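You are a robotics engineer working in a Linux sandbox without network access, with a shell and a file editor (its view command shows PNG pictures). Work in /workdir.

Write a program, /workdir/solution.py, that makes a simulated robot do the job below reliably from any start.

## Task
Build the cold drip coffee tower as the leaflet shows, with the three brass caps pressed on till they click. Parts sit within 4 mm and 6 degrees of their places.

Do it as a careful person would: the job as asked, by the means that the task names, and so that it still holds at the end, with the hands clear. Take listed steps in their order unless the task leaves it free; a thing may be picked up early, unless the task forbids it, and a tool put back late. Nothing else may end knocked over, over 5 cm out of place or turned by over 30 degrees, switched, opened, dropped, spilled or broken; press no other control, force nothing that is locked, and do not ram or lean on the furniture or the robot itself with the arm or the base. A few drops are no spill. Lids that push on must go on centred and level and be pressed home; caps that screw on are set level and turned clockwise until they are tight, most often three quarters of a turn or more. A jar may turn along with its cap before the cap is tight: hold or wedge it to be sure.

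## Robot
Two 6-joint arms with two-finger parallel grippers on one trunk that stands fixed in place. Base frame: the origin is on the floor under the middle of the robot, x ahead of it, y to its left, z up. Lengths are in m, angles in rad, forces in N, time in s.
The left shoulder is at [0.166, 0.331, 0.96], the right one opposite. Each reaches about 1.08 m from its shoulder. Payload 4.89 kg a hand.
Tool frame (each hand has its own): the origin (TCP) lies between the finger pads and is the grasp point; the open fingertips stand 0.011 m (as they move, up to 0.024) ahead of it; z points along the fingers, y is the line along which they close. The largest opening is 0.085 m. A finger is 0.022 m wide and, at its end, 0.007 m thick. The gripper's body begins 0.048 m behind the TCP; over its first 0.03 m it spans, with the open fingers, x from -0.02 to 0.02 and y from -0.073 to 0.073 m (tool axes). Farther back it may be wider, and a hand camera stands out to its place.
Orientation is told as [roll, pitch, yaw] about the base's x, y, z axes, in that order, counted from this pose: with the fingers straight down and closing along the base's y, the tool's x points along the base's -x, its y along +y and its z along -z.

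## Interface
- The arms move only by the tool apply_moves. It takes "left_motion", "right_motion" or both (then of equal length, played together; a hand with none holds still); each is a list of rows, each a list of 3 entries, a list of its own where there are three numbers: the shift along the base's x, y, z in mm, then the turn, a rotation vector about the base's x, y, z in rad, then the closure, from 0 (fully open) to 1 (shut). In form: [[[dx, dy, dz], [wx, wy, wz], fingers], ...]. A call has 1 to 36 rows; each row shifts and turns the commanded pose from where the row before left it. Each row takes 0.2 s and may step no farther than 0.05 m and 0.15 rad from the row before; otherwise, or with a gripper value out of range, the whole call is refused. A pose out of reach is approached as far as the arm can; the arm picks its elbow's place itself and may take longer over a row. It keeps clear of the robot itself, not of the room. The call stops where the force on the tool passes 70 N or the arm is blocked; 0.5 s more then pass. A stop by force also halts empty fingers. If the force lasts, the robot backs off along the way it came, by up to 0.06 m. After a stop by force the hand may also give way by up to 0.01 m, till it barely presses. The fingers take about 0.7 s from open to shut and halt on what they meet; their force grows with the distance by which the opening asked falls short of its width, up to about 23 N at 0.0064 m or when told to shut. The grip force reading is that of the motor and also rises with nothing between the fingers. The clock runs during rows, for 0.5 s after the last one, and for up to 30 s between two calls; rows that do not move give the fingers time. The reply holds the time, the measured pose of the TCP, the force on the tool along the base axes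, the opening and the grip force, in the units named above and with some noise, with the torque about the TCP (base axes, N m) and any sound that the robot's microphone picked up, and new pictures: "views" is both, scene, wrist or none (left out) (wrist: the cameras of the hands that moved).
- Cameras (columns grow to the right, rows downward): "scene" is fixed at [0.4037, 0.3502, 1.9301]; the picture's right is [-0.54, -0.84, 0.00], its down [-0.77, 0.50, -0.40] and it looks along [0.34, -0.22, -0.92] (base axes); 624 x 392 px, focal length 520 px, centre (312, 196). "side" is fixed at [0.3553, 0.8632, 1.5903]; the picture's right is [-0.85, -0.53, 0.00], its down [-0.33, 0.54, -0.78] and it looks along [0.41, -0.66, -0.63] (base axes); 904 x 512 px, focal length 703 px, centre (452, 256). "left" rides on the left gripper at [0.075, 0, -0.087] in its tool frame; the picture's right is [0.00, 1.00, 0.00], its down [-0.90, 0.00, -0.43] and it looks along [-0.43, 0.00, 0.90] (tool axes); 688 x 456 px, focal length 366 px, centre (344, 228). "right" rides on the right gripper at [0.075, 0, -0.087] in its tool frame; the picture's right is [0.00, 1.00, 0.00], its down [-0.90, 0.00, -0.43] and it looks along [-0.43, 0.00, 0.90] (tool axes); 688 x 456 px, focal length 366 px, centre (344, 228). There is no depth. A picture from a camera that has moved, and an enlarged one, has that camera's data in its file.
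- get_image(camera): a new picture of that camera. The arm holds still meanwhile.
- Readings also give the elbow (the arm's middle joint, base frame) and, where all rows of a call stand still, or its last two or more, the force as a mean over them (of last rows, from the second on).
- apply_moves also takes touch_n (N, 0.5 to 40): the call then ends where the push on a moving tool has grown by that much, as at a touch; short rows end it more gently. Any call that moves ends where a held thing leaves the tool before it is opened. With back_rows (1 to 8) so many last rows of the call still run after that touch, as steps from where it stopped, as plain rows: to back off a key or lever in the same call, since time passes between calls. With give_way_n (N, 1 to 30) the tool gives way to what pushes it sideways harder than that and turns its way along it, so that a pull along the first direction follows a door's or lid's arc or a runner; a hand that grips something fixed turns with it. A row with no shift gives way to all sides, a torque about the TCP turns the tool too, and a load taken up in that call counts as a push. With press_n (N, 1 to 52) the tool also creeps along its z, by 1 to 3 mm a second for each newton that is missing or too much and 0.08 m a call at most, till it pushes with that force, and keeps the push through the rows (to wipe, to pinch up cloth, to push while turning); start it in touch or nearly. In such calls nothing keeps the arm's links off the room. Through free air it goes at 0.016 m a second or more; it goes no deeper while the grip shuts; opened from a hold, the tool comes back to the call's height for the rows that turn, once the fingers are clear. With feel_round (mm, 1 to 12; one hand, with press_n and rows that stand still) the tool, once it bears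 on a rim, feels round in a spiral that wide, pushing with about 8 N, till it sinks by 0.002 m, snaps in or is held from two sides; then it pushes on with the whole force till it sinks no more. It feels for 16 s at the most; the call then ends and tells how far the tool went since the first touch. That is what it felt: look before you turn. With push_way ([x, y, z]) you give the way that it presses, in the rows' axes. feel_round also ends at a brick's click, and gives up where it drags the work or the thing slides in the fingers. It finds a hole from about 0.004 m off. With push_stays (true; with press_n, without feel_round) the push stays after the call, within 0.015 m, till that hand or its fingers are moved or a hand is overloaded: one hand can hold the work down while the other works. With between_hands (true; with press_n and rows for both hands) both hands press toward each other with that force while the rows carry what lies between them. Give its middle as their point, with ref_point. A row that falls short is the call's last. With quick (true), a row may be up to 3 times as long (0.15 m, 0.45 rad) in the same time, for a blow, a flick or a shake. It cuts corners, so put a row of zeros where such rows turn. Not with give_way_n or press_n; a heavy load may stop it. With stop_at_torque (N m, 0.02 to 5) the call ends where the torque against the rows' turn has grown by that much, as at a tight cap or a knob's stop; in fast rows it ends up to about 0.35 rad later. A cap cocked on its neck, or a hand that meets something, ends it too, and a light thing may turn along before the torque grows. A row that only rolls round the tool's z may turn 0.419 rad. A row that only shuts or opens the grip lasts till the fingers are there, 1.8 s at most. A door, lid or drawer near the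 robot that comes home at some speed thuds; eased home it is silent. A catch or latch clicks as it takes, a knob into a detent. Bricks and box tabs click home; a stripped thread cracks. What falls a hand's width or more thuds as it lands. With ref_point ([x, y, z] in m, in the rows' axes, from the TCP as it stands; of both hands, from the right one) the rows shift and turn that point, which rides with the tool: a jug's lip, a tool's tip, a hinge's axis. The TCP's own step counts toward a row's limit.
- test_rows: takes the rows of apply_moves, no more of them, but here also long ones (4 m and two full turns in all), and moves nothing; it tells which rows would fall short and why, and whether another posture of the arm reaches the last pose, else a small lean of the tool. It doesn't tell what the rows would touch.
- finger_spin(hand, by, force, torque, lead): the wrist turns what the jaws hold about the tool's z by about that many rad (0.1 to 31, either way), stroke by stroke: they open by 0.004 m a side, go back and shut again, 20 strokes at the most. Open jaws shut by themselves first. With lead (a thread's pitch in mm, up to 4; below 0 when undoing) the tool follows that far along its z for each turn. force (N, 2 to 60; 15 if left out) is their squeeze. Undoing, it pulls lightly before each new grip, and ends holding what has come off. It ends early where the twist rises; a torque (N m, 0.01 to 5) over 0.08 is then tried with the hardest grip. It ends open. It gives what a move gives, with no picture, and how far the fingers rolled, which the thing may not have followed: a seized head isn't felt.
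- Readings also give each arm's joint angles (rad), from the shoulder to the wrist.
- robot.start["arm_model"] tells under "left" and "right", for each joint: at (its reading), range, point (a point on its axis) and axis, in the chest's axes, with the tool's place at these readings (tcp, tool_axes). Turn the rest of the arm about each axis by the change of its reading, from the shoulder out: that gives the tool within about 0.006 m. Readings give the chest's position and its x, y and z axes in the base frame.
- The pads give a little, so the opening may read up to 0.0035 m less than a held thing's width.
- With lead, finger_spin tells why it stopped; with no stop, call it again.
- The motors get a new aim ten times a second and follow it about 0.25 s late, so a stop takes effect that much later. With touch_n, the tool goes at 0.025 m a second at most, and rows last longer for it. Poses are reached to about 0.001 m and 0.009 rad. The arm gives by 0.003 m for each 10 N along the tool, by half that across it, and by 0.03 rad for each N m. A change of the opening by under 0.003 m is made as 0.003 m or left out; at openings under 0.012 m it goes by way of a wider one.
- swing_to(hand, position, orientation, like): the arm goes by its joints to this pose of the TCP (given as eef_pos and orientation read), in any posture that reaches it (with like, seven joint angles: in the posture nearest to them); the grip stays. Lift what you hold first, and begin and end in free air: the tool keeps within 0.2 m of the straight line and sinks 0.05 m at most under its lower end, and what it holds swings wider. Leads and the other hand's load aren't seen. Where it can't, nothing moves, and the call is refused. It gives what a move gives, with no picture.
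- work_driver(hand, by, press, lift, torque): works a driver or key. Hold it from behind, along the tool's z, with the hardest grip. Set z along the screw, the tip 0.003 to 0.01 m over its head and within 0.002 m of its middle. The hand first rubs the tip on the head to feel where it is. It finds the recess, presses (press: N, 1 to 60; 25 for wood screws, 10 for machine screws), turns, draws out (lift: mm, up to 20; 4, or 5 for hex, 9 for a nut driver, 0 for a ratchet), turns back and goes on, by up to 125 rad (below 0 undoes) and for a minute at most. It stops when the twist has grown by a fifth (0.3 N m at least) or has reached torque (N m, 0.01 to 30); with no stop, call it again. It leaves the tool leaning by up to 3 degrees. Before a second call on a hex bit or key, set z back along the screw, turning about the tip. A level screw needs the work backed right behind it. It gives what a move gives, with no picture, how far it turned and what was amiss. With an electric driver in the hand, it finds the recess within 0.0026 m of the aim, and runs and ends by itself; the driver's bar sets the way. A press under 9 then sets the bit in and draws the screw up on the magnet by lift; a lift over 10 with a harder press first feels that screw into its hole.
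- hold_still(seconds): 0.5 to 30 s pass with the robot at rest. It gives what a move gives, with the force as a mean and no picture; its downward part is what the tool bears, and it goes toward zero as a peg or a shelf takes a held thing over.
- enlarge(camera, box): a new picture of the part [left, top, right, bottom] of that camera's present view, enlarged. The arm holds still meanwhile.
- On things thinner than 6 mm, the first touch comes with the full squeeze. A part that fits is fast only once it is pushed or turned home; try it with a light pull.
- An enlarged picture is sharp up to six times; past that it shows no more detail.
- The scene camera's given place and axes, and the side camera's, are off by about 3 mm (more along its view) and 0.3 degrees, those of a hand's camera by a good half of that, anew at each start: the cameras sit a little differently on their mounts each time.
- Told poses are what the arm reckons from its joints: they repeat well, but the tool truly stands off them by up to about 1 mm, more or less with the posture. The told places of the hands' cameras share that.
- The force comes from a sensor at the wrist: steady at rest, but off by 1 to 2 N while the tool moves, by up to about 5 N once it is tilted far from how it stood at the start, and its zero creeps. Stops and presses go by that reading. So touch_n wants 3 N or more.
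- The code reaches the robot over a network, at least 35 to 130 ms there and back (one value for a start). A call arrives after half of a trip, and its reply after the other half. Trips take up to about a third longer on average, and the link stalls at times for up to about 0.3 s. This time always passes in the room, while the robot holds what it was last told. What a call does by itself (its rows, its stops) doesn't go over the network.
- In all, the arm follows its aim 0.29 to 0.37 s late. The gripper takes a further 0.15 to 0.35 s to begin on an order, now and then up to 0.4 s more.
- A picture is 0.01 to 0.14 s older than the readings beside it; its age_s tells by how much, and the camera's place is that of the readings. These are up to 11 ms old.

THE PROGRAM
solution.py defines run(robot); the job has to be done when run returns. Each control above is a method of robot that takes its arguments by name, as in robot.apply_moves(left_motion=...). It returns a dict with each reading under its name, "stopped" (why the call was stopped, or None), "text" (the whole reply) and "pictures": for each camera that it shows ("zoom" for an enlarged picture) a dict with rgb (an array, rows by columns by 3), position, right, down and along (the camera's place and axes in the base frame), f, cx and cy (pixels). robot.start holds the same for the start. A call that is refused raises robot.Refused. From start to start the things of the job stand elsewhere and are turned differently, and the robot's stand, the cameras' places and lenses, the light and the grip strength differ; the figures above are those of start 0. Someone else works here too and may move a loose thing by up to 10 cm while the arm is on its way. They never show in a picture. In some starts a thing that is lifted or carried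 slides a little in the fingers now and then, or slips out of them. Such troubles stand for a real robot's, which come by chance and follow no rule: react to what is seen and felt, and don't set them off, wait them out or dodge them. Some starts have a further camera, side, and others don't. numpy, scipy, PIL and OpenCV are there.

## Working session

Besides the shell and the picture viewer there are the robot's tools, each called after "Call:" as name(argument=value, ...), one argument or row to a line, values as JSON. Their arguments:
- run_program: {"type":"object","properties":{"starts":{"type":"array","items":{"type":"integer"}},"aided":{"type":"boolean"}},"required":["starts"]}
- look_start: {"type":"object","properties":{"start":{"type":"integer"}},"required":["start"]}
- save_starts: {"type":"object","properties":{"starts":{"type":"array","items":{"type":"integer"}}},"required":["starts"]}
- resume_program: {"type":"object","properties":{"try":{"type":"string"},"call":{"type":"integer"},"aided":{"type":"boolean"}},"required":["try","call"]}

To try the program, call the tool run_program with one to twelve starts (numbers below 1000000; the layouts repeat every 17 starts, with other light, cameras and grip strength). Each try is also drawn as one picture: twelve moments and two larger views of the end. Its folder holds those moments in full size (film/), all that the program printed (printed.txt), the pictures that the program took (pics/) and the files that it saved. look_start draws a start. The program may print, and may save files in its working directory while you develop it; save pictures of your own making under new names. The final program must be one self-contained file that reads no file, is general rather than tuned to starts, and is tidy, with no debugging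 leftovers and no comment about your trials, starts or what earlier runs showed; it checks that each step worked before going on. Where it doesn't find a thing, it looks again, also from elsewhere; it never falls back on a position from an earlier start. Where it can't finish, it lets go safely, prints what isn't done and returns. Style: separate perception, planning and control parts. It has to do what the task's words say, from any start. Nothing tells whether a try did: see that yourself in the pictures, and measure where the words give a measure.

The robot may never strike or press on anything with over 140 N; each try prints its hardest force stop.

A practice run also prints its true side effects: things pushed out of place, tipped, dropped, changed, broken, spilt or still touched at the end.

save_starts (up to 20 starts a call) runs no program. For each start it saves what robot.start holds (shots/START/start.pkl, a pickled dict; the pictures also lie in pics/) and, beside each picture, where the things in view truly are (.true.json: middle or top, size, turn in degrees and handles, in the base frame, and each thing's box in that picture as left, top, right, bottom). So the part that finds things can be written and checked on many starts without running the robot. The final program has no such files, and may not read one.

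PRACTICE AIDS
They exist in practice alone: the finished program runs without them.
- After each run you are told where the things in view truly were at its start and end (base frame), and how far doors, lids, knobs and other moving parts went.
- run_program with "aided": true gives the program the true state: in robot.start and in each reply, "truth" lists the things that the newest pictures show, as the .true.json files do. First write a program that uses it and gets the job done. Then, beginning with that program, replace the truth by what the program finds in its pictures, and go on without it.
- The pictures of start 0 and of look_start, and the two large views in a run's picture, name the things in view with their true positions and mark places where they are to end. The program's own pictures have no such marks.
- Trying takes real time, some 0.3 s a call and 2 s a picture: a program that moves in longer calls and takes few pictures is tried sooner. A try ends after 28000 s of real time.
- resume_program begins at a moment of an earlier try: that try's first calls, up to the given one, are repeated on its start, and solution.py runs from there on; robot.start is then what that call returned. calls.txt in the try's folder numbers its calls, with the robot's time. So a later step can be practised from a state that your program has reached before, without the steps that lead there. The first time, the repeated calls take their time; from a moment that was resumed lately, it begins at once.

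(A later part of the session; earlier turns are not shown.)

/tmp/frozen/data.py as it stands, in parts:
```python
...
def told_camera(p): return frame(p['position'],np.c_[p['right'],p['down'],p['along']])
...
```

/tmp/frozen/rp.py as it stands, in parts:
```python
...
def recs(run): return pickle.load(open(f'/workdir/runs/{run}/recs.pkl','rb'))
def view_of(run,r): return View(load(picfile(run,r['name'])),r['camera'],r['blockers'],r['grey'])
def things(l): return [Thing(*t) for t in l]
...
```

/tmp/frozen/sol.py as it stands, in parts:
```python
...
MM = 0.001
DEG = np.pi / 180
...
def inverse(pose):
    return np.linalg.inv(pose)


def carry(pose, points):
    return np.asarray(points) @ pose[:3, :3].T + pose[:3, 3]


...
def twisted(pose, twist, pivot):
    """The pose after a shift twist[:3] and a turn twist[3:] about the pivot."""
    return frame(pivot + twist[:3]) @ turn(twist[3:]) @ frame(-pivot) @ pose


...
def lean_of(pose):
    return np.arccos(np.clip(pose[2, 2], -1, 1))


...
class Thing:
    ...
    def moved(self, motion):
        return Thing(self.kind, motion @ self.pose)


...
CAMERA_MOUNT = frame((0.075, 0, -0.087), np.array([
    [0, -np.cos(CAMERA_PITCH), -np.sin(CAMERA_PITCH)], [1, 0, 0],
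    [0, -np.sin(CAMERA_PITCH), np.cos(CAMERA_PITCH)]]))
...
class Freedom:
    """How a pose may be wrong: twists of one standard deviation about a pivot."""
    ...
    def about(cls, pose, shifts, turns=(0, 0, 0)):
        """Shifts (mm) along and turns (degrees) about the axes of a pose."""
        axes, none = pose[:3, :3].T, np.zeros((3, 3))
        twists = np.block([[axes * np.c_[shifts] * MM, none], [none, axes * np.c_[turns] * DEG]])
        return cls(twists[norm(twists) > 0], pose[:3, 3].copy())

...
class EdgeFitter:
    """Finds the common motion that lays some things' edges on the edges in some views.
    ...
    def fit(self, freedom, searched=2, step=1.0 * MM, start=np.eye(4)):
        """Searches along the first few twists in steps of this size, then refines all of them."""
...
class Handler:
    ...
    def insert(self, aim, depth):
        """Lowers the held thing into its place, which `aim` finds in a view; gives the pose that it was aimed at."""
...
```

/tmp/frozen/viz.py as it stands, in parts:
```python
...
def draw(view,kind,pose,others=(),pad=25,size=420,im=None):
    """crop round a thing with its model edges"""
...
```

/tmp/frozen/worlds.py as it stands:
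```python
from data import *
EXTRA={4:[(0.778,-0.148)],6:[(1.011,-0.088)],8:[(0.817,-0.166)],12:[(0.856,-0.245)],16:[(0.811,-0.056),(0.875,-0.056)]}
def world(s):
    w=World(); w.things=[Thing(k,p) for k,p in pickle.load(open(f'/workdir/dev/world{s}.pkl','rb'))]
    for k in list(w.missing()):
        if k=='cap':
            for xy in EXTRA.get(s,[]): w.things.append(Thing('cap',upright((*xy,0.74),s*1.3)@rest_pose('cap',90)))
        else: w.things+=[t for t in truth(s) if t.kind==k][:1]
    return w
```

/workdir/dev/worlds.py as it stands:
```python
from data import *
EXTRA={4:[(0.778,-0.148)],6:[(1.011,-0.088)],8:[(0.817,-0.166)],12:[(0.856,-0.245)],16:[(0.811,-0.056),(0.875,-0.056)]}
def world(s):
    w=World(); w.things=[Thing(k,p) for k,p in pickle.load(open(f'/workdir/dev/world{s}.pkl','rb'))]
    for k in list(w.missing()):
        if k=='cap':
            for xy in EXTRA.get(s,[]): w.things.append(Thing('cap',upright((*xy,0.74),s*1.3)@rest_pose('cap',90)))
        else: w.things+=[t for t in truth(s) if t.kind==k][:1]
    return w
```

View /tmp/o1.png

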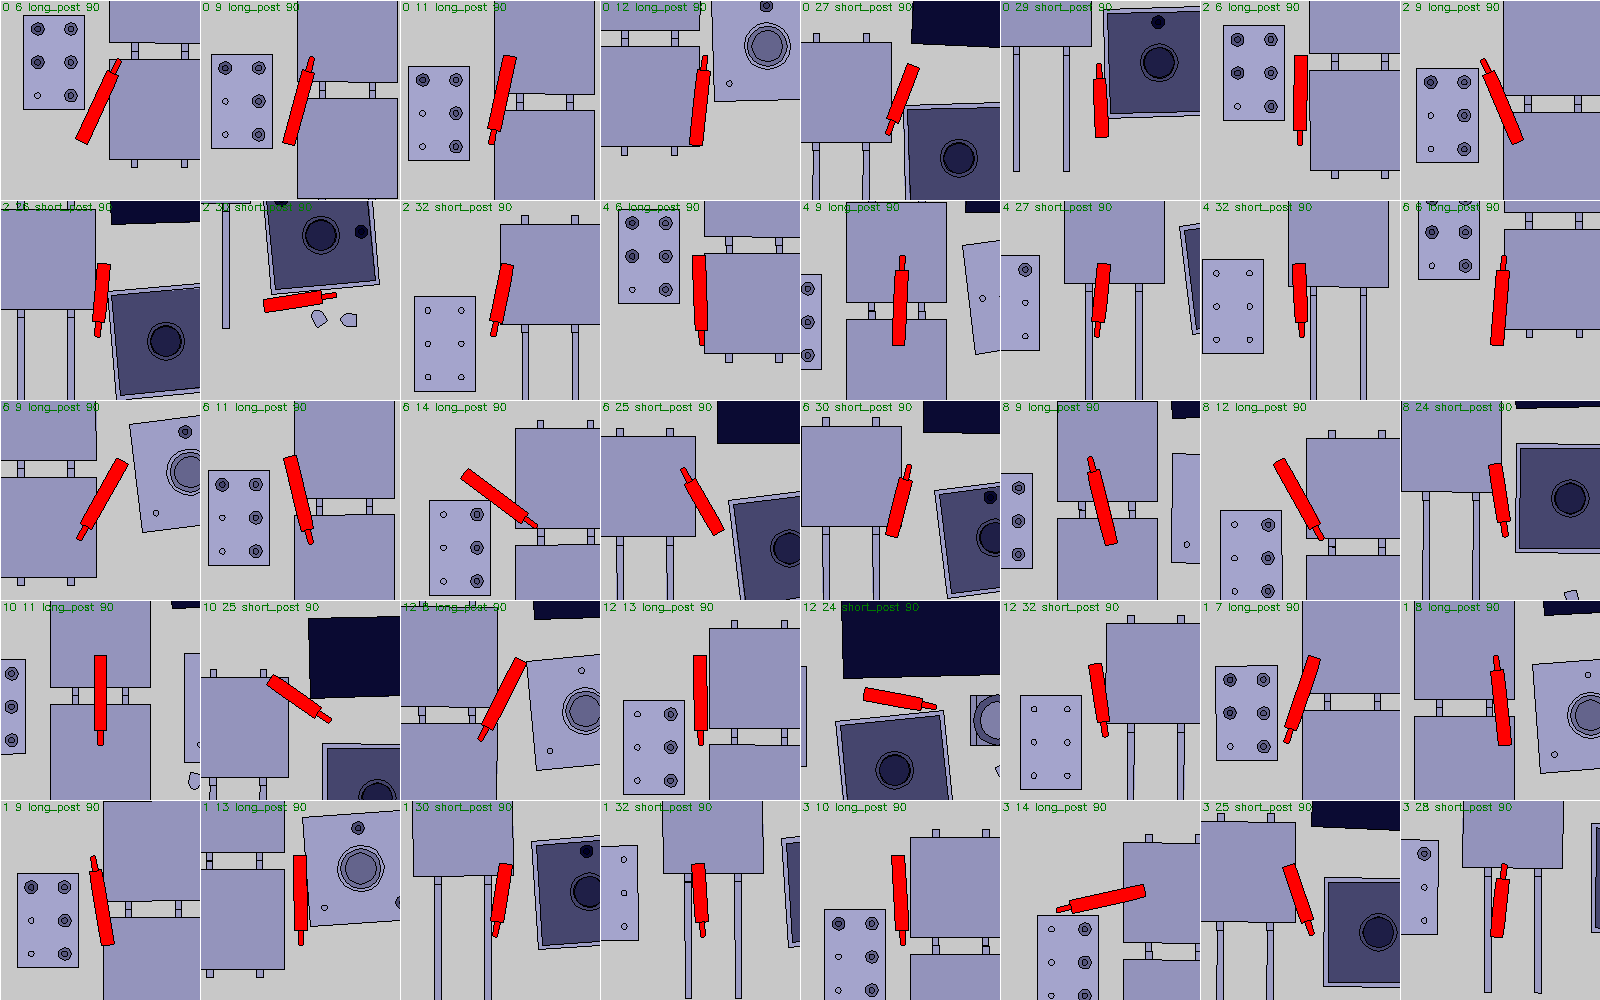

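View /tmp/o.png

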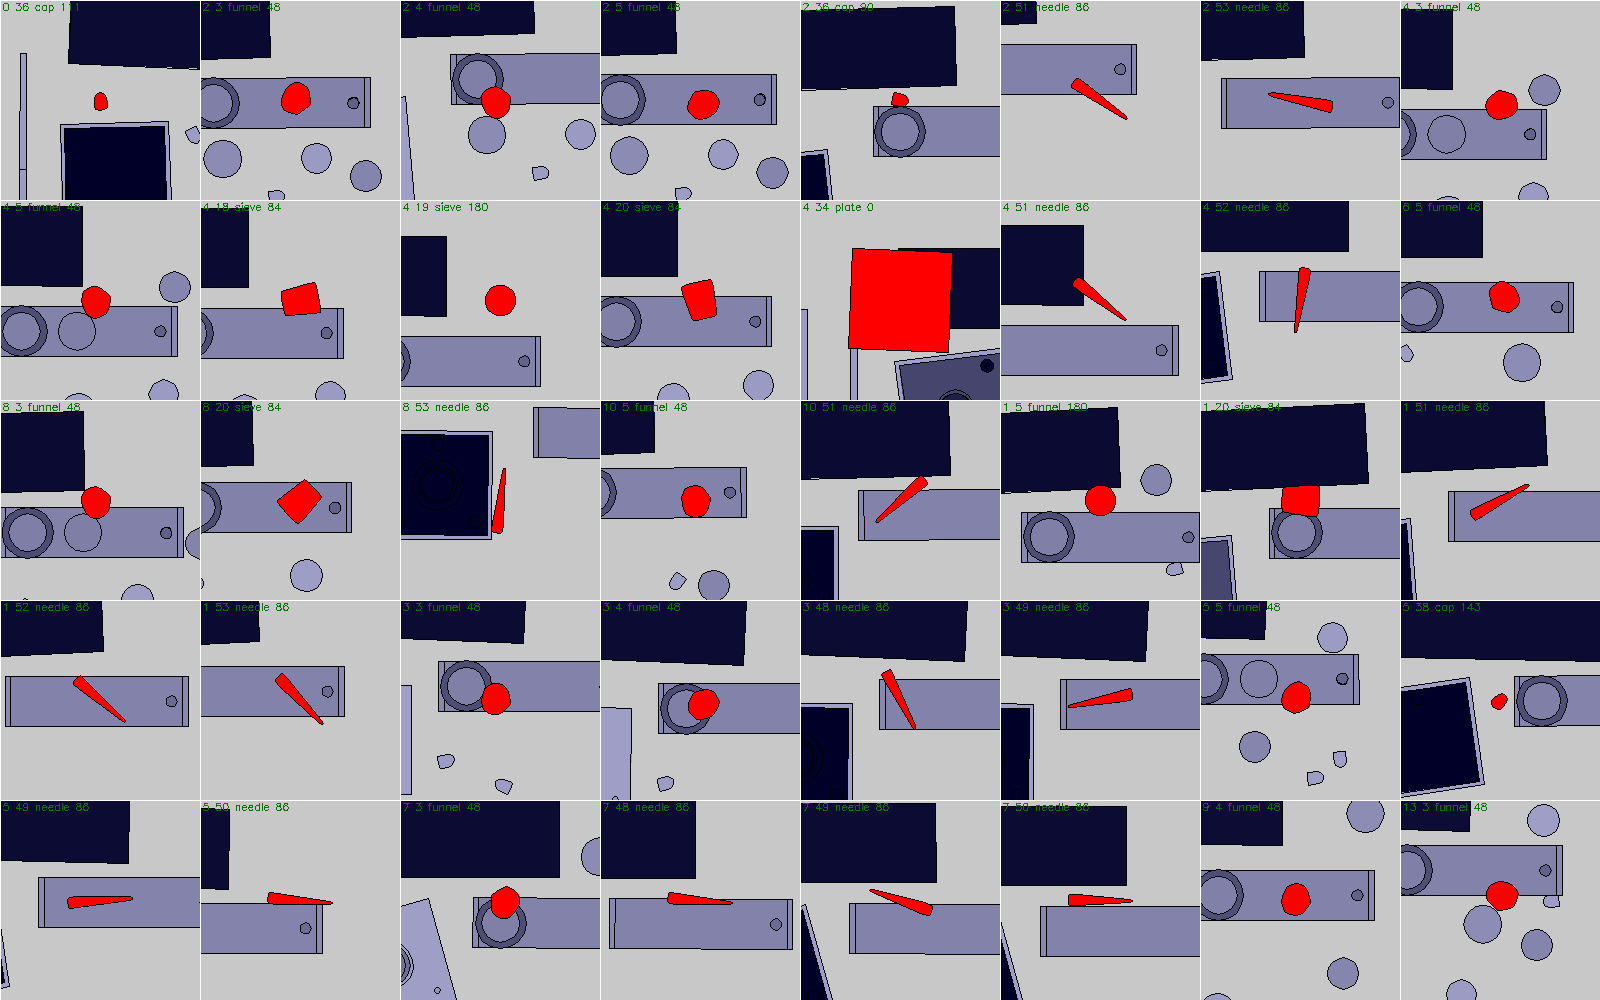

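```bash
cd /workdir; pkill -f 'for s in'; pkill -f t50.py; pkill -f t51.py; grep -h 'SLID' runs/02[0-3]*/log.txt | cut -c1-150; cat > /tmp/t54.py <<'EOF'
import sys,time; sys.path.insert(0,'/workdir/dev')
from rp import *
np.set_printoptions(precision=1,suppress=True,linewidth=170)
run='023_start17'; r=[r for r in recs(run) if r['name']=='left45'][0]; v=view_of(run,r); th=things(r['parts'])[0]; O=things(r['others'])
tool=told_camera(v.picture)@inverse(CAMERA_MOUNT); print(carry(inverse(th.pose),tool[:3,3])/MM, np.unique(np.abs(carry(inverse(tool),v.blockers[:48,:3])[:,1]).round(4)))
pivot,closing=carry(tool,Z*10*MM),tool[:3,1]
fr=lambda s,w: Freedom(Freedom.about(tool,(s,.3,s),(.3,w,.3)).twists[[0,2,4,1,3,5]],pivot)
F=EdgeFitter([th],[v],O,rise=0); ims=[]
for drop in range(0,72,6):
    row=[]
    for sw in (-15,0,15):
        st=twisted(np.eye(4),np.r_[-Z*drop*MM,closing*sw*DEG],pivot); f=F.fit(fr(3.2,3.5),3,1.5*MM,st); q=th.moved(f.motion)
        row.append('%.2f n%d %s l%.0f'%(f.support,f.seen,carry(inverse(q.pose),pivot)/MM,lean_of(q.pose)/DEG)); ims.append((f.support,q.pose))
    print(drop,' | '.join(row))
ims.sort(key=lambda x:-x[0]); cv2.imwrite('/tmp/o.png',np.hstack([draw(v,th.kind,p,O) for _,p in ims[:3]])[...,::-1])
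EOF
python /tmp/t54.py
```

```text
      SLID left56 plate 1 d [ 0.4  0.2 -7. ] w0.9 sup 0.93 n 59 lean 1.0 err [-0.3  0.1 -1.2] tilt 1
      SLID left9 carafe 1 d [ 0.7  0.1 -4. ] w0.9 sup 0.58 n 267 lean 1.0 err [ 1.1  0.9 -1.3] tilt 1
      SLID left14 long post 1 d [ 0.  -0.1 -8.8] w0.1 sup 0.75 n 139 lean 0.1 err [ 0.7  0.4 -0.6] tilt 0
      SLID left60 plate 1 d [ 0.3 -1.1 -1. ] w14.9 sup 0.49 n 60 lean 15.3 err [-1.5  1.3  1.7] tilt 14
      SLID left66 plate 1 d [ 0.4 -0.7 -3.7] w15.1 sup 0.37 n 62 lean 15.3 err [-0.9  2.1  0.8] tilt 17
      SLID left72 plate 1 d [ 0.2 -1.2 -2.8] w15.1 sup 0.42 n 62 lean 15.6 err [-1.4  2.2  1.8] tilt 17
      SLID left88 cap 1 d [ 0.2 -0.1  0.3] w1.5 sup 0.73 n 38 lean 1.2 
      SLID left45 short post 1 d [-3.4  0.4 -2.7] w2.4 sup 0.72 n 113 lean 2.3 err [ 0.7  0.1 -0.7] tilt 2
      SLID left65 plate 1 d [ 1.3 -0.9 -0.4] w1.7 sup 0.97 n 70 lean 1.7 err [ 0.3 -0.5  0. ] tilt 2
      SLID left45 plate 1 d [-0.4 -0.8  0.2] w0.5 sup 0.78 n 54 lean 0.8 err [-0.1  0.5  1. ] tilt 0
      SLID left50 short post 1 d [-1.8  0.1 -3.2] w1.1 sup 0.82 n 112 lean 1.0 err [ 1.  -0.6  0.7] tilt 1
      SLID left55 plate 1 d [-0.1 -0.8 -5.5] w0.4 sup 0.91 n 55 lean 0.5 err [ 0.6 -0.6  0.6] tilt 1
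      SLID left61 plate 1 d [ 1.1 -1.  -0.2] w0.6 sup 0.95 n 60 lean 0.5 err [0.4 0.3 0.4] tilt 0
      SLID left45 short post 1 d [-32.6   4.5 -29.6] w20.8 sup 0.32 n 103 lean 20.8 
      SLID right30 spreader 1 d [0.5 0.1 3.1] w1.9 sup 0.83 n 79 lean 2.2 
      SLID right36 cap 1 d [-2.3 -0.1  0.1] w1.5 sup 0.21 n 37 lean 88.9 
      SLID right9 funnel 1 d [ 1.5 -0.   0.3] w2.4 sup 0.54 n 200 lean 2.3 
      SLID left34 short post 1 d [ 0.3  0.1 -3.4] w0.3 sup 0.72 n 112 lean 0.5 
      SLID left35 short post 1 d [-0.2  0.1 -2.4] w0.3 sup 0.72 n 115 lean 0.4 
      SLID left51 plate 1 d [-0.4 -1.1 -0.9] w0.6 sup 0.84 n 60 lean 0.3 
      SLID left60 plate 1 d [ 1.   1.1 -0.3] w0.7 sup 0.97 n 59 lean 0.0 
      SLID left56 cap 1 d [ 0.1 -0.  -3.2] w1.4 sup 0.66 n 73 lean 2.0 
      SLID right42 plate 1 d [ 0.9 -0.3 -7.2] w0.3 sup 0.79 n 61 lean 0.2 
      SLID left61 plate 1 d [-0.3 -1.3 -0.4] w0.8 sup 0.84 n 65 lean 0.0 
      SLID left60 cap 1 d [-3.6  0.6  0.7] w9.6 sup 0.58 n 38 lean 80.2 
      SLID left57 plate 1 d [ 0.7  0.2 -4.3] w0.5 sup 0.86 n 59 lean 0.5 
[-6.9 -2.1 76.2] [0. 0. 0. 0.]
0 0.26 n103 [ 4.8  2.6 69.3] l7 | 0.25 n99 [ 3.7  2.  71.5] l6 | 0.29 n96 [ 2.9  1.6 69.6] l19
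6 0.23 n110 [ 5.6  2.6 74.8] l7 | 0.29 n100 [ 3.3  1.7 73.3] l8 | 0.34 n94 [ 1.5  1.2 75. ] l20
12 0.24 n119 [ 6.8  2.9 79.8] l7 | 0.24 n108 [ 3.5  1.9 80.9] l6 | 0.28 n102 [-0.1  0.8 82.2] l20
18 0.17 n139 [ 9.2  3.7 88.3] l9 | 0.25 n114 [ 3.6  2.  88.8] l6 | 0.26 n112 [-1.2  0.6 87.4] l20
24 0.22 n149 [10.3  4.1 90. ] l11 | 0.27 n123 [ 3.4  1.9 91.6] l7 | 0.29 n113 [-2.5  0.3 92. ] l20
30 0.17 n158 [10.2  3.7 95.1] l9 | 0.24 n120 [ 3.5  2.  95.4] l6 | 0.31 n116 [-3.5  0.1 96.2] l20
36 0.18 n165 [ 11.6   4.  101.6] l9 | 0.21 n129 [  3.5   2.  104. ] l6 | 0.31 n106 [ -5.4  -0.4 103.8] l21
42 0.17 n160 [ 12.8   4.2 107.9] l8 | 0.23 n126 [  3.3   1.9 112.6] l7 | 0.26 n108 [ -6.4  -0.5 110.1] l20
48 0.15 n162 [ 14.3   4.6 114.3] l10 | 0.23 n133 [  3.4   2.  120.6] l6 | 0.27 n113 [ -7.   -0.1 117.4] l20
54 0.22 n154 [ 14.7   4.5 118.4] l9 | 0.21 n134 [  3.3   1.9 121.2] l6 | 0.29 n114 [ -7.2  -0.1 119. ] l19
60 0.12 n152 [ 16.6   5.1 125.3] l10 | 0.25 n131 [  3.4   2.  121.6] l6 | 0.28 n117 [ -9.5  -0.7 127.3] l20
66 0.11 n142 [ 18.5   5.9 129.7] l11 | 0.15 n132 [  3.6   2.2 133.9] l6 | 0.21 n124 [-12.1  -1.5 137. ] l21
```

View /tmp/o.png

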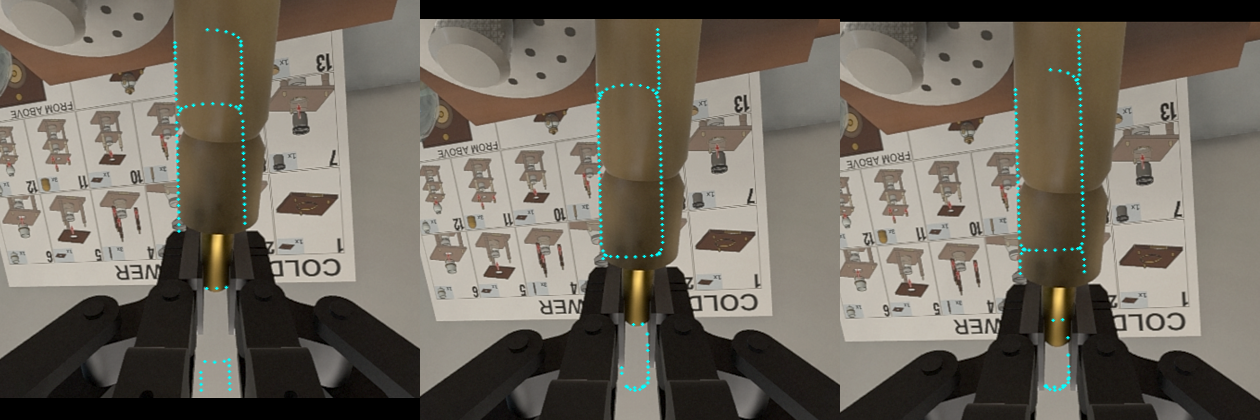

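```bash
cd /workdir; wc -l src/*.py; cat src/a_geometry.py src/b_shapes.py
```

```text
   103 src/a_geometry.py
   373 src/b_shapes.py
   126 src/c_robot_model.py
   276 src/d_perception.py
   350 src/e_finding.py
   444 src/f_planning.py
   165 src/g_control.py
   441 src/h_job.py
  2278 total
"""Builds the cold drip coffee tower with two arms.

The parts of this file: geometry, the kit's shapes, the world model, perception,
planning, control and the job itself.  Lengths are in metres, tables of shapes
in millimetres, and poses are 4 x 4 matrices in the robot's base frame.
"""
import itertools
from collections import Counter
from dataclasses import dataclass
from functools import cache, cached_property, partial

import cv2
import numpy as np
from scipy import ndimage
from scipy.sparse.csgraph import dijkstra
from scipy.spatial.transform import Rotation

# ============================================================================
# Geometry
# ============================================================================

MM = 0.001
DEG = np.pi / 180
X, Y, Z = np.eye(3)
HANDS = ("left", "right")


def frame(position=(0, 0, 0), rotation=np.eye(3)):
    pose = np.eye(4)
    pose[:3, :3], pose[:3, 3] = rotation, position
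    return pose


def turn(vector):
    """The pose that turns about the origin by a rotation vector."""
    return frame(rotation=Rotation.from_rotvec(vector).as_matrix())


def upright(position, yaw=0.0):
    return frame(position) @ turn(Z * yaw)


def inverse(pose):
    return np.linalg.inv(pose)


def carry(pose, points):
    return np.asarray(points) @ pose[:3, :3].T + pose[:3, 3]


def shifted(pose, shift):
    return frame(shift) @ pose


def twisted(pose, twist, pivot):
    """The pose after a shift twist[:3] and a turn twist[3:] about the pivot."""
    return frame(pivot + twist[:3]) @ turn(twist[3:]) @ frame(-pivot) @ pose


def turn_between(first, second):
    return Rotation.from_matrix(second[:3, :3] @ first[:3, :3].T).as_rotvec()


def blend(first, second, share):
    twist = np.r_[second[:3, 3] - first[:3, 3], turn_between(first, second)]
    return twisted(first, share * twist, first[:3, 3])


def norm(vectors):
    return np.sqrt(np.sum(np.square(vectors), axis=-1))


def unit(vectors):
    return vectors / np.maximum(norm(vectors), 1e-12)[..., None]


def apart(first, second):
    """The distance between two poses' origins."""
    return norm(first[:3, 3] - second[:3, 3])


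def yaw_of(pose):
    return np.arctan2(pose[1, 0], pose[0, 0])


def lean_of(pose):
    return np.arccos(np.clip(pose[2, 2], -1, 1))


def circle(radius, height, count, phase=0.5):
    angles = (np.arange(count) + phase) * 2 * np.pi / count
    return np.c_[radius * np.cos(angles), radius * np.sin(angles), np.full(count, height)]


def grid(*axes):
    return np.stack(np.meshgrid(*axes, indexing="ij"), -1).reshape(-1, len(axes))


def steps(reach, step):
    count = int(round(reach / step))
    return np.arange(-count, count + 1) * step


# ============================================================================
# The kit's shapes
# ============================================================================

def ring_edge(radius, height):
    """Points and tangents along a level circle."""
    points = circle(radius, height, int(np.clip(radius / (0.5 * MM), 10, 48)))
    return points, unit(np.cross(Z, points))


def line_edge(start, end):
    """Points and tangents along a straight edge."""
    start, end = np.asarray(start, float), np.asarray(end, float)
    count = int(np.clip(norm(end - start) / (2 * MM), 1, 24))
    shares = (np.arange(count)[:, None] + 0.5) / count
    return start + shares * (end - start), np.tile(unit(end - start), (count, 1))


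class Lathe:
    """A solid of revolution, given by its closed (radius, height) profile."""

    CELL, BORDER = 0.25 * MM, 8 * MM

    def __init__(self, colour, profile, at=(0, 0, 0), trust=1.0):
        self.profile = np.array(profile, float) * MM
        self.colour, self.at, self.trust = colour, np.array(at) * MM, trust
        (_, low), (wide, high) = self.profile.min(0), self.profile.max(0)
        self.corners = self.at + [[-wide, -wide, low], [wide, wide, high]]
        self.hull = self.at + np.vstack([circle(radius, height, 16, 0) for radius, height in self.profile])
        self.origin = np.array([0, low - self.BORDER])
        self.extent = np.array([wide + self.BORDER, high + self.BORDER]) - self.origin
        columns, rows = np.ceil(self.extent / self.CELL).astype(int) + 1
        solid = np.zeros((rows, columns), np.uint8)
        cv2.fillPoly(solid, [np.round((self.profile - self.origin) / self.CELL).astype(np.int32)], 1)
        self.field = self.CELL * (ndimage.distance_transform_edt(1 - solid)
                                  - np.maximum(ndimage.distance_transform_edt(solid) - 1, 0))

    def samples(self, pose):
        """Points inside the posed solid, on a few heights."""
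        hull, chance, samples = carry(pose, self.hull), np.random.default_rng(0), []
        low, high = hull.min(0), hull.max(0)
        count = int(np.clip((high - low)[2] / (10 * MM), 1, 5))
        wanted = int(np.clip(norm((high - low)[:2]) / (3 * MM), 8, 32) / count ** 0.5)
        for height in low[2] + (np.arange(count) + 0.5) / count * (high - low)[2]:
            points = np.c_[chance.uniform(low[:2], high[:2], (1500, 2)), np.full(1500, height)]
            samples.append(points[self.distance(carry(inverse(pose), points)) < 0.3 * MM][:wanted])
        return np.vstack(samples)

    def skin(self):
        """Points spread over the surface."""
        rings = []
        for start, end in zip(self.profile, np.roll(self.profile, -1, 0)):
            for radius, height in np.linspace(start, end, int(norm(end - start) / (14 * MM)) + 1, endpoint=False):
                rings.append(circle(radius, height, int(np.clip(radius / (2.5 * MM), 4, 12))))
        return self.at + np.vstack(rings)

    def distance(self, points):
        points = points - self.at
        plane = np.stack([np.hypot(points[:, 0], points[:, 1]), points[:, 2]], -1) - self.origin
        inside = np.clip(plane, 0, self.extent)
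        cell = np.round(inside / self.CELL).astype(int)
        return self.field[cell[:, 1], cell[:, 0]] + norm(plane - inside)

    def edges(self, eye):
        """The creases, and the outlines as seen from the eye."""
        eye = eye - self.at
        away, bearing = max(np.hypot(eye[0], eye[1]), 1e-6), np.arctan2(eye[1], eye[0])
        runs = unit(np.roll(self.profile, -1, 0) - self.profile)
        for k, ((r0, z0), (r1, z1)) in enumerate(zip(self.profile, np.roll(self.profile, -1, 0))):
            if r0 > 0 and runs[k] @ runs[k - 1] < np.cos(33 * DEG):
                yield ring_edge(r0, z0)
            elif r0 > 0 and runs[k - 1, 1] > 0.05:
                points, tangents = ring_edge(r0, z0)
                facing = np.c_[points[:, :2] @ eye[:2] / r0 - r0, z0 - eye[2] + 0 * points[:, 0]] @ runs[[k - 1, k], ::-1].T
                yield points[facing.prod(1) < 0], tangents[facing.prod(1) < 0]
            if runs[k, 1] > 0.05 and r0 + r1 > 0:
                cosine = (r0 + runs[k, 0] / runs[k, 1] * (eye[2] - z0)) / away
                if abs(cosine) < 1:
                    for angle in (bearing - np.arccos(cosine), bearing + np.arccos(cosine)):
                        out = np.array([np.cos(angle), np.sin(angle), 0])
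                        yield line_edge(r0 * out + z0 * Z, r1 * out + z1 * Z)


class Block:
    """A box that stands on the point `at`, with upright (x, y, radius) holes."""

    def __init__(self, colour, size, at=(0, 0, 0), holes=(), trust=1.0):
        self.half = np.array(size) * MM / 2
        self.at = np.array(at) * MM + self.half[2] * Z
        self.holes = np.array(holes, float).reshape(-1, 3) * MM
        self.colour, self.trust = colour, trust
        self.corners = self.at + [-self.half, self.half]
        self.hull = grid(*self.corners.T)

    def border(self, outward):
        """Points in the top face's plane, so far outside its edge."""
        shares = grid(np.linspace(-1, 1, 7), np.linspace(-1, 1, 7), [1])
        return self.at + shares[np.abs(shares[:, :2]).max(1) == 1] * (self.half + [outward, outward, 0])

    def samples(self, pose):
        """Points on the posed top face."""
        points = np.vstack([self.border(-6 * MM), self.border(-20 * MM)])
        return carry(pose, points[self.distance(points) < 0.3 * MM])

    def skin(self):
        """Points spread over the top and the bottom."""
        points = self.at + self.half * grid(np.linspace(-1, 1, 11), np.linspace(-1, 1, 11), [-1, 1])
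        return np.vstack([points[self.distance(points) < 0.3 * MM]]
                         + [self.at + circle(radius, -self.half[2], 6) + [x, y, 0] for x, y, radius in self.holes])

    def distance(self, points):
        points = points - self.at
        over = np.abs(points) - self.half
        distance = norm(np.maximum(over, 0)) + np.minimum(over.max(1), 0)
        for x, y, radius in self.holes:
            within = radius - np.hypot(points[:, 0] - x, points[:, 1] - y)
            distance = np.where((within > 0) & (distance > 0), np.hypot(within, distance),
                                np.maximum(distance, within))
        return distance

    def edges(self, eye):
        square = np.array([[1, 1, 1], [-1, 1, 1], [-1, -1, 1], [1, -1, 1]]) * self.half
        for start, end in zip(square, np.roll(square, 1, 0)):
            yield line_edge(start, end)
            yield line_edge(start * [1, 1, -1], end * [1, 1, -1])
        for x, y, radius in self.holes:
            points, tangents = ring_edge(radius, self.half[2])
            yield points + [x, y, 0], tangents


class Shape:
    """A union of solids in the frame of a thing, whose origin is its foot."""

    def __init__(self, *solids):
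        self.solids = solids
        corners = np.vstack([solid.corners for solid in solids])
        self.low, self.high = corners.min(0), corners.max(0)
        self.hull, self.box = np.vstack([solid.hull for solid in solids]), grid(*zip(self.low, self.high))
        self.middle, self.radius = (self.low + self.high) / 2, norm(self.high - self.low) / 2

    @cached_property
    def skin(self):
        return np.vstack([solid.skin() for solid in self.solids])

    def distance(self, points, within, opaque=False):
        """Signed distances of the points, cut off at `within`."""
        distance = np.full(len(points), float(within))
        for solid in self.solids:
            if not (opaque and solid.colour == "glass"):
                near = np.all((points > solid.corners[0] - within) & (points < solid.corners[1] + within), 1)
                distance[near] = np.minimum(distance[near], solid.distance(points[near]))
        return distance

    def outline(self, eye):
        """Points, tangents, outward directions and weights of the edges that a camera at the eye may see."""
        edges = [(points + solid.at, tangents, unit(points * [1, 1, 0]), np.full(len(points), solid.trust))
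                 for solid in self.solids if solid.trust for points, tangents in solid.edges(eye)]
        return [np.concatenate(column) for column in zip(*edges)]


def pin(length, chamfer, at):
    return Lathe("brass", [(0, 0), (5, 0), (5, length - chamfer), (5 - chamfer, length), (0, length)], at)


def post(colour, length):
    body = [(0, 17), (6, 17), (6, 0), (11.5, 0), (11.5, 20), (10.3, 23), (11.5, 26), (11.5, length - 26),
            (10.3, length - 23), (11.5, length - 20), (11.5, length), (0, length)]
    return Shape(Lathe(colour, body), pin(27, 2, (0, 0, length)))


def band(colour, inner, outer, low, high, at=(0, 0, 0)):
    return Lathe(colour, [(inner, low), (outer, low), (outer, high), (inner, high)], at)


def glass(profile):
    return Lathe("glass", profile, trust=0.35)


PINS = [(-70, -66), (70, -66), (0, 73)]
RACK_SLOTS = {"globe": (0, 115, 32), "chamber": (0, 15, 21), "funnel": (0, -70, 48), "needle": (0, -135, 5)}
POST_SLOTS = [(x, y, 10) for x in (-60, 0, 60) for y in (-30, 30)]
STAND_HEIGHT = 25

SHAPES = {
    "base": Shape(Block("walnut", (196, 196, 20), trust=0.25), band("brass", 38, 42, 20, 24),
                  *[pin(15, 1.5, (x, y, 20)) for x, y in PINS]),
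    "plate": Shape(Block("walnut", (180, 180, 12), holes=[(0, 0, 28.7)] + [(x, y, 6) for x, y in PINS])),
    "long post": post("walnut", 135),
    "short post": post("beech", 105),
    "carafe": Shape(glass([(0, 0), (34, 0), (36, 2), (36, 36), (26.3, 64), (26.3, 82), (23.7, 82),
                           (23.7, 64), (33.4, 36), (33.4, 3), (0, 3)]), band("black", 26, 27, 66, 77)),
    "funnel": Shape(Lathe("steel", [(3, 0), (5, 0), (6, 8), (22.5, 20), (22.5, 26), (28, 26), (28, 40), (24, 40),
                                    (24, 28), (20, 27), (20, 21), (3, 9)])),
    "chamber": Shape(glass([(2.5, 0), (4.5, 0), (6, 9), (27.5, 21), (27.5, 80), (25, 80), (25, 22), (2.5, 10)]),
                     band("brass", 27.5, 34, 45, 50)),
    "sieve": Shape(Lathe("black", [(0, 0), (22, 0), (23.6, 5), (23.6, 50), (28, 50), (28, 62), (22, 62), (22, 4),
                                   (0, 4)])),
    "spreader": Shape(Lathe("white", [(0, 0), (18.5, 0), (20.3, 2), (20.3, 7), (27, 7), (27, 10), (7, 10), (8, 23),
                                      (6, 25), (0, 25)])),
    "cap": Shape(Lathe("brass", [(0, 17), (6.2, 17), (6.2, 0), (11, 0), (11, 3), (10.2, 4.2), (11, 6), (11, 18),
                                 (8.8, 23.5), (3.5, 27.5), (0, 28)])),
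    "globe": Shape(glass([(3, 0), (5, 0), (6, 9), (27, 21), (27, 40), (42.5, 57), (46, 75), (41, 93), (26.8, 109),
                          (26.8, 122), (24.5, 122), (24.5, 108), (39, 92), (44, 75), (40.5, 58), (25, 41),
                          (25, 22), (3, 10)]), band("brass", 27, 34, 34, 39)),
    "stopper": Shape(Lathe("beech", [(4, 0), (21.5, 0), (23.6, 2.5), (23.6, 7), (29, 7), (29, 18), (28, 19),
                                     (5.8, 19), (4, 16)])),
    "needle": Shape(Lathe("brass", [(0, 0), (1.5, 0), (3, 5), (3, 100), (10, 100), (10, 114), (8, 116), (0, 116)])),
    "glass rack": Shape(Block("white", (90, 330, 10), (0, 0, 56),
                              holes=[(0, 115, 28.5), (0, 15, 28.5), (0, -70, 20), (0, -135, 4)]),
                        Block(None, (90, 10, 56), (0, -160, 0), trust=0.3),
                        Block(None, (90, 10, 56), (0, 160, 0), trust=0.3),
                        band(None, 4, 10, 66, 105, (0, -135, 0))),
    "post rack": Shape(Block("white", (170, 110, 10)), *[Lathe(None, [(0, 0), (5, 0), (5, 15), (0, 15)], slot, 0)
                                                         for slot in POST_SLOTS]),
    "stand": Shape(*[Block("white", (210, 12, STAND_HEIGHT), (0, y, 0)) for y in (-45, 45)]),
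    "leaflet": Shape(Block("white", (297, 420, 4))),
}
# What tells the square boards' quarter turns apart.
SHAPES["base marks"] = Shape(*SHAPES["base"].solids[2:])
SHAPES["plate marks"] = Shape(*[Lathe(None, [(0, 11.8), (6, 12), (0, 12)], (x, y, 0)) for x, y in PINS])

# For the things that aren't round: the turn about the upright after which they look much the same.
YAW_PERIODS = {"base": np.pi / 2, "plate": np.pi / 2, "glass rack": np.pi, "post rack": np.pi, "stand": np.pi,
               "leaflet": 2 * np.pi}


@cache
def rest_pose(kind, lean=0):
    """The pose of a thing that rests on a level at this lean (degrees), with its middle over the origin."""
    pose, shape = turn(Y * lean * DEG), SHAPES[kind]
    return shifted(pose, -carry(pose, shape.hull)[:, 2].min() * Z - carry(pose, shape.middle) * [1, 1, 0])


@cache
def rest_leans(kind):
    """The leans at which a thing may come to rest on a level after a fall."""
    if kind in YAW_PERIODS:
        return [0]
    shape, leans, found = SHAPES[kind], np.arange(181), []
    for share in (0.5, 0.4, 0.6, 0.3, 0.7):
        heights = np.array([carry(rest_pose(kind, lean), share * shape.high * Z)[2] for lean in leans])
        for lean in leans[heights == ndimage.minimum_filter1d(heights, 7)]:
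            if all(abs(lean - other) > 7 for other in found):
                found.append(int(lean))
    return sorted(found, key=lambda lean: abs(lean - 85))


@dataclass(eq=False)
class Thing:
    kind: str
    pose: np.ndarray
    placed: bool = False

    @property
    def shape(self):
        return SHAPES[self.kind]

    @property
    def position(self):
        return self.pose[:3, 3]

    @property
    def middle(self):
        return carry(self.pose, self.shape.middle)

    @property
    def bottom(self):
        return carry(self.pose, self.shape.hull)[:, 2].min()

    def moved(self, motion):
        return Thing(self.kind, motion @ self.pose)


def distance_to(things, points, within, opaque=False):
    """The signed distance of each point from the nearest thing, cut off at `within`."""
    distance, (x, y, z) = np.full(len(points), float(within)), points.T.copy()
    for thing in things:
        box = carry(thing.pose, thing.shape.box)
        low, high = box.min(0) - within, box.max(0) + within
        near = np.flatnonzero((z < high[2]) & (y > low[1]) & (y < high[1]) & (x > low[0]) & (x < high[0]))
        if len(near):
            local = (points[near] - thing.position) @ thing.pose[:3, :3]
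            distance[near] = np.minimum(distance[near], thing.shape.distance(local, within, opaque))
    return distance


TABLE_HEIGHT, TABLE_EDGE = 0.74, 0.6
# What is to be found, in the order in which one thing's pixels are best told from the next one's.
KIT = {"base": 1, "plate": 2, "leaflet": 1, "glass rack": 1, "short post": 3, "long post": 3, "globe": 1,
       "funnel": 1, "needle": 1, "sieve": 1, "chamber": 1, "carafe": 1, "stopper": 1, "spreader": 1, "cap": 3}
FIXTURES = ("leaflet", "glass rack", "post rack", "stand")


class World:
    """The things on the table as far as they are known, and for the lost kinds the poses they were last thought in."""

    def __init__(self, things=()):
        self.things, self.lost = list(things), {}

    def all(self, kind, placed=None):
        return [thing for thing in self.things if thing.kind == kind and placed in (None, thing.placed)]

    def without(self, *things):
        return [thing for thing in self.things if thing not in things]

    def missing(self):
        return {kind: count - len(self.all(kind)) for kind, count in KIT.items() if len(self.all(kind)) < count}

    def lose(self, thing, *other_poses):
        self.things.remove(thing)
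        self.lost.setdefault(thing.kind, []).extend([thing.pose, *other_poses])

    def free_slots(self, kind):
        """The empty places in racks and on stands that are made for this kind of thing."""
        if kind == "plate":
            slots = [stand.pose @ frame(Z * STAND_HEIGHT * MM) for stand in self.all("stand")]
        elif kind.endswith("post"):
            slots = [rack.pose @ frame(np.array(slot) * MM) for rack in self.all("post rack") for slot in POST_SLOTS]
        elif kind in RACK_SLOTS:
            slots = [rack.pose @ frame(np.array(RACK_SLOTS[kind]) * MM) for rack in self.all("glass rack")]
        else:
            slots = []
        taken = [thing.position for thing in self.things if thing.kind not in FIXTURES]
        return [slot for slot in slots if all(norm(position - slot[:3, 3]) > 20 * MM for position in taken)]

    def add(self, thing):
        """Adds a thing, and the stand or rack that it shows the place of."""
        self.things.append(thing)
        on_stand = abs(thing.position[2] - TABLE_HEIGHT - STAND_HEIGHT * MM) < 5 * MM
        if thing.kind == "plate" and on_stand and len(self.all("stand")) < KIT["plate"]:
            self.things.append(Thing("stand", upright(np.r_[thing.position[:2], TABLE_HEIGHT], yaw_of(thing.pose) + np.pi / 2)))
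        posts = self.all("long post") + self.all("short post")
        if len(posts) == len(POST_SLOTS) and not self.all("post rack"):
            places = np.array([post.position[:2] for post in posts])
            lengthwise = np.linalg.svd(places - places.mean(0))[2][0]
            self.things.append(Thing("post rack", upright(np.r_[places.mean(0), TABLE_HEIGHT], np.arctan2(*lengthwise[::-1]))))


@dataclass(frozen=True)
class Step:
    """A step of the leaflet: a kind of part, what bears it, its foot's place on that (mm) and how deep it goes in."""
    name: str
    kind: str
    bearers: tuple
    seat: tuple
    depth: float

    def target(self, built):
        """The part's pose in the tower, from the parts built in so far."""
        feet = np.array([carry(built[name].pose, np.array(self.seat) * MM) for name in self.bearers])
        if len(feet) == 1:
            return upright(feet[0])
        holes = np.array(PINS) * MM @ [1, 1j]
        yaw = np.angle(np.vdot(holes - holes.mean(), feet[:, :2] @ [1, 1j]))
        return upright(feet.mean(0), yaw) @ frame((-holes.mean().real, -holes.mean().imag, 0))


def leaflet_steps(base):
    """The leaflet's steps in their order; of three like parts the farthest goes first."""
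    corners = sorted(range(3), key=lambda k: -carry(base.pose, np.r_[PINS[k], 0] * MM)[0])
    return [Step("carafe", "carafe", ("base",), (0, 0, 20), 4),
            Step("funnel", "funnel", ("carafe",), (0, 0, 56), 26),
            *[Step(f"long post {k}", "long post", ("base",), (*PINS[k], 20), 15) for k in corners],
            Step("lower plate", "plate", tuple(f"long post {k}" for k in range(3)), (0, 0, 135), 27),
            Step("chamber", "chamber", ("lower plate",), (0, 0, -33), 45),
            Step("sieve", "sieve", ("chamber",), (0, 0, 30), 50),
            Step("spreader", "spreader", ("sieve",), (0, 0, 55), 7),
            *[Step(f"short post {k}", "short post", (f"long post {k}",), (0, 0, 147), 15) for k in corners],
            Step("upper plate", "plate", tuple(f"short post {k}" for k in range(3)), (0, 0, 105), 27),
            *[Step(f"cap {k}", "cap", (f"short post {k}",), (0, 0, 117), 15) for k in corners],
            Step("globe", "globe", ("upper plate",), (0, 0, -22), 34),
            Step("stopper", "stopper", ("globe",), (0, 0, 115), 7),
            Step("needle", "needle", ("stopper",), (0, 0, -81), 100)]
```

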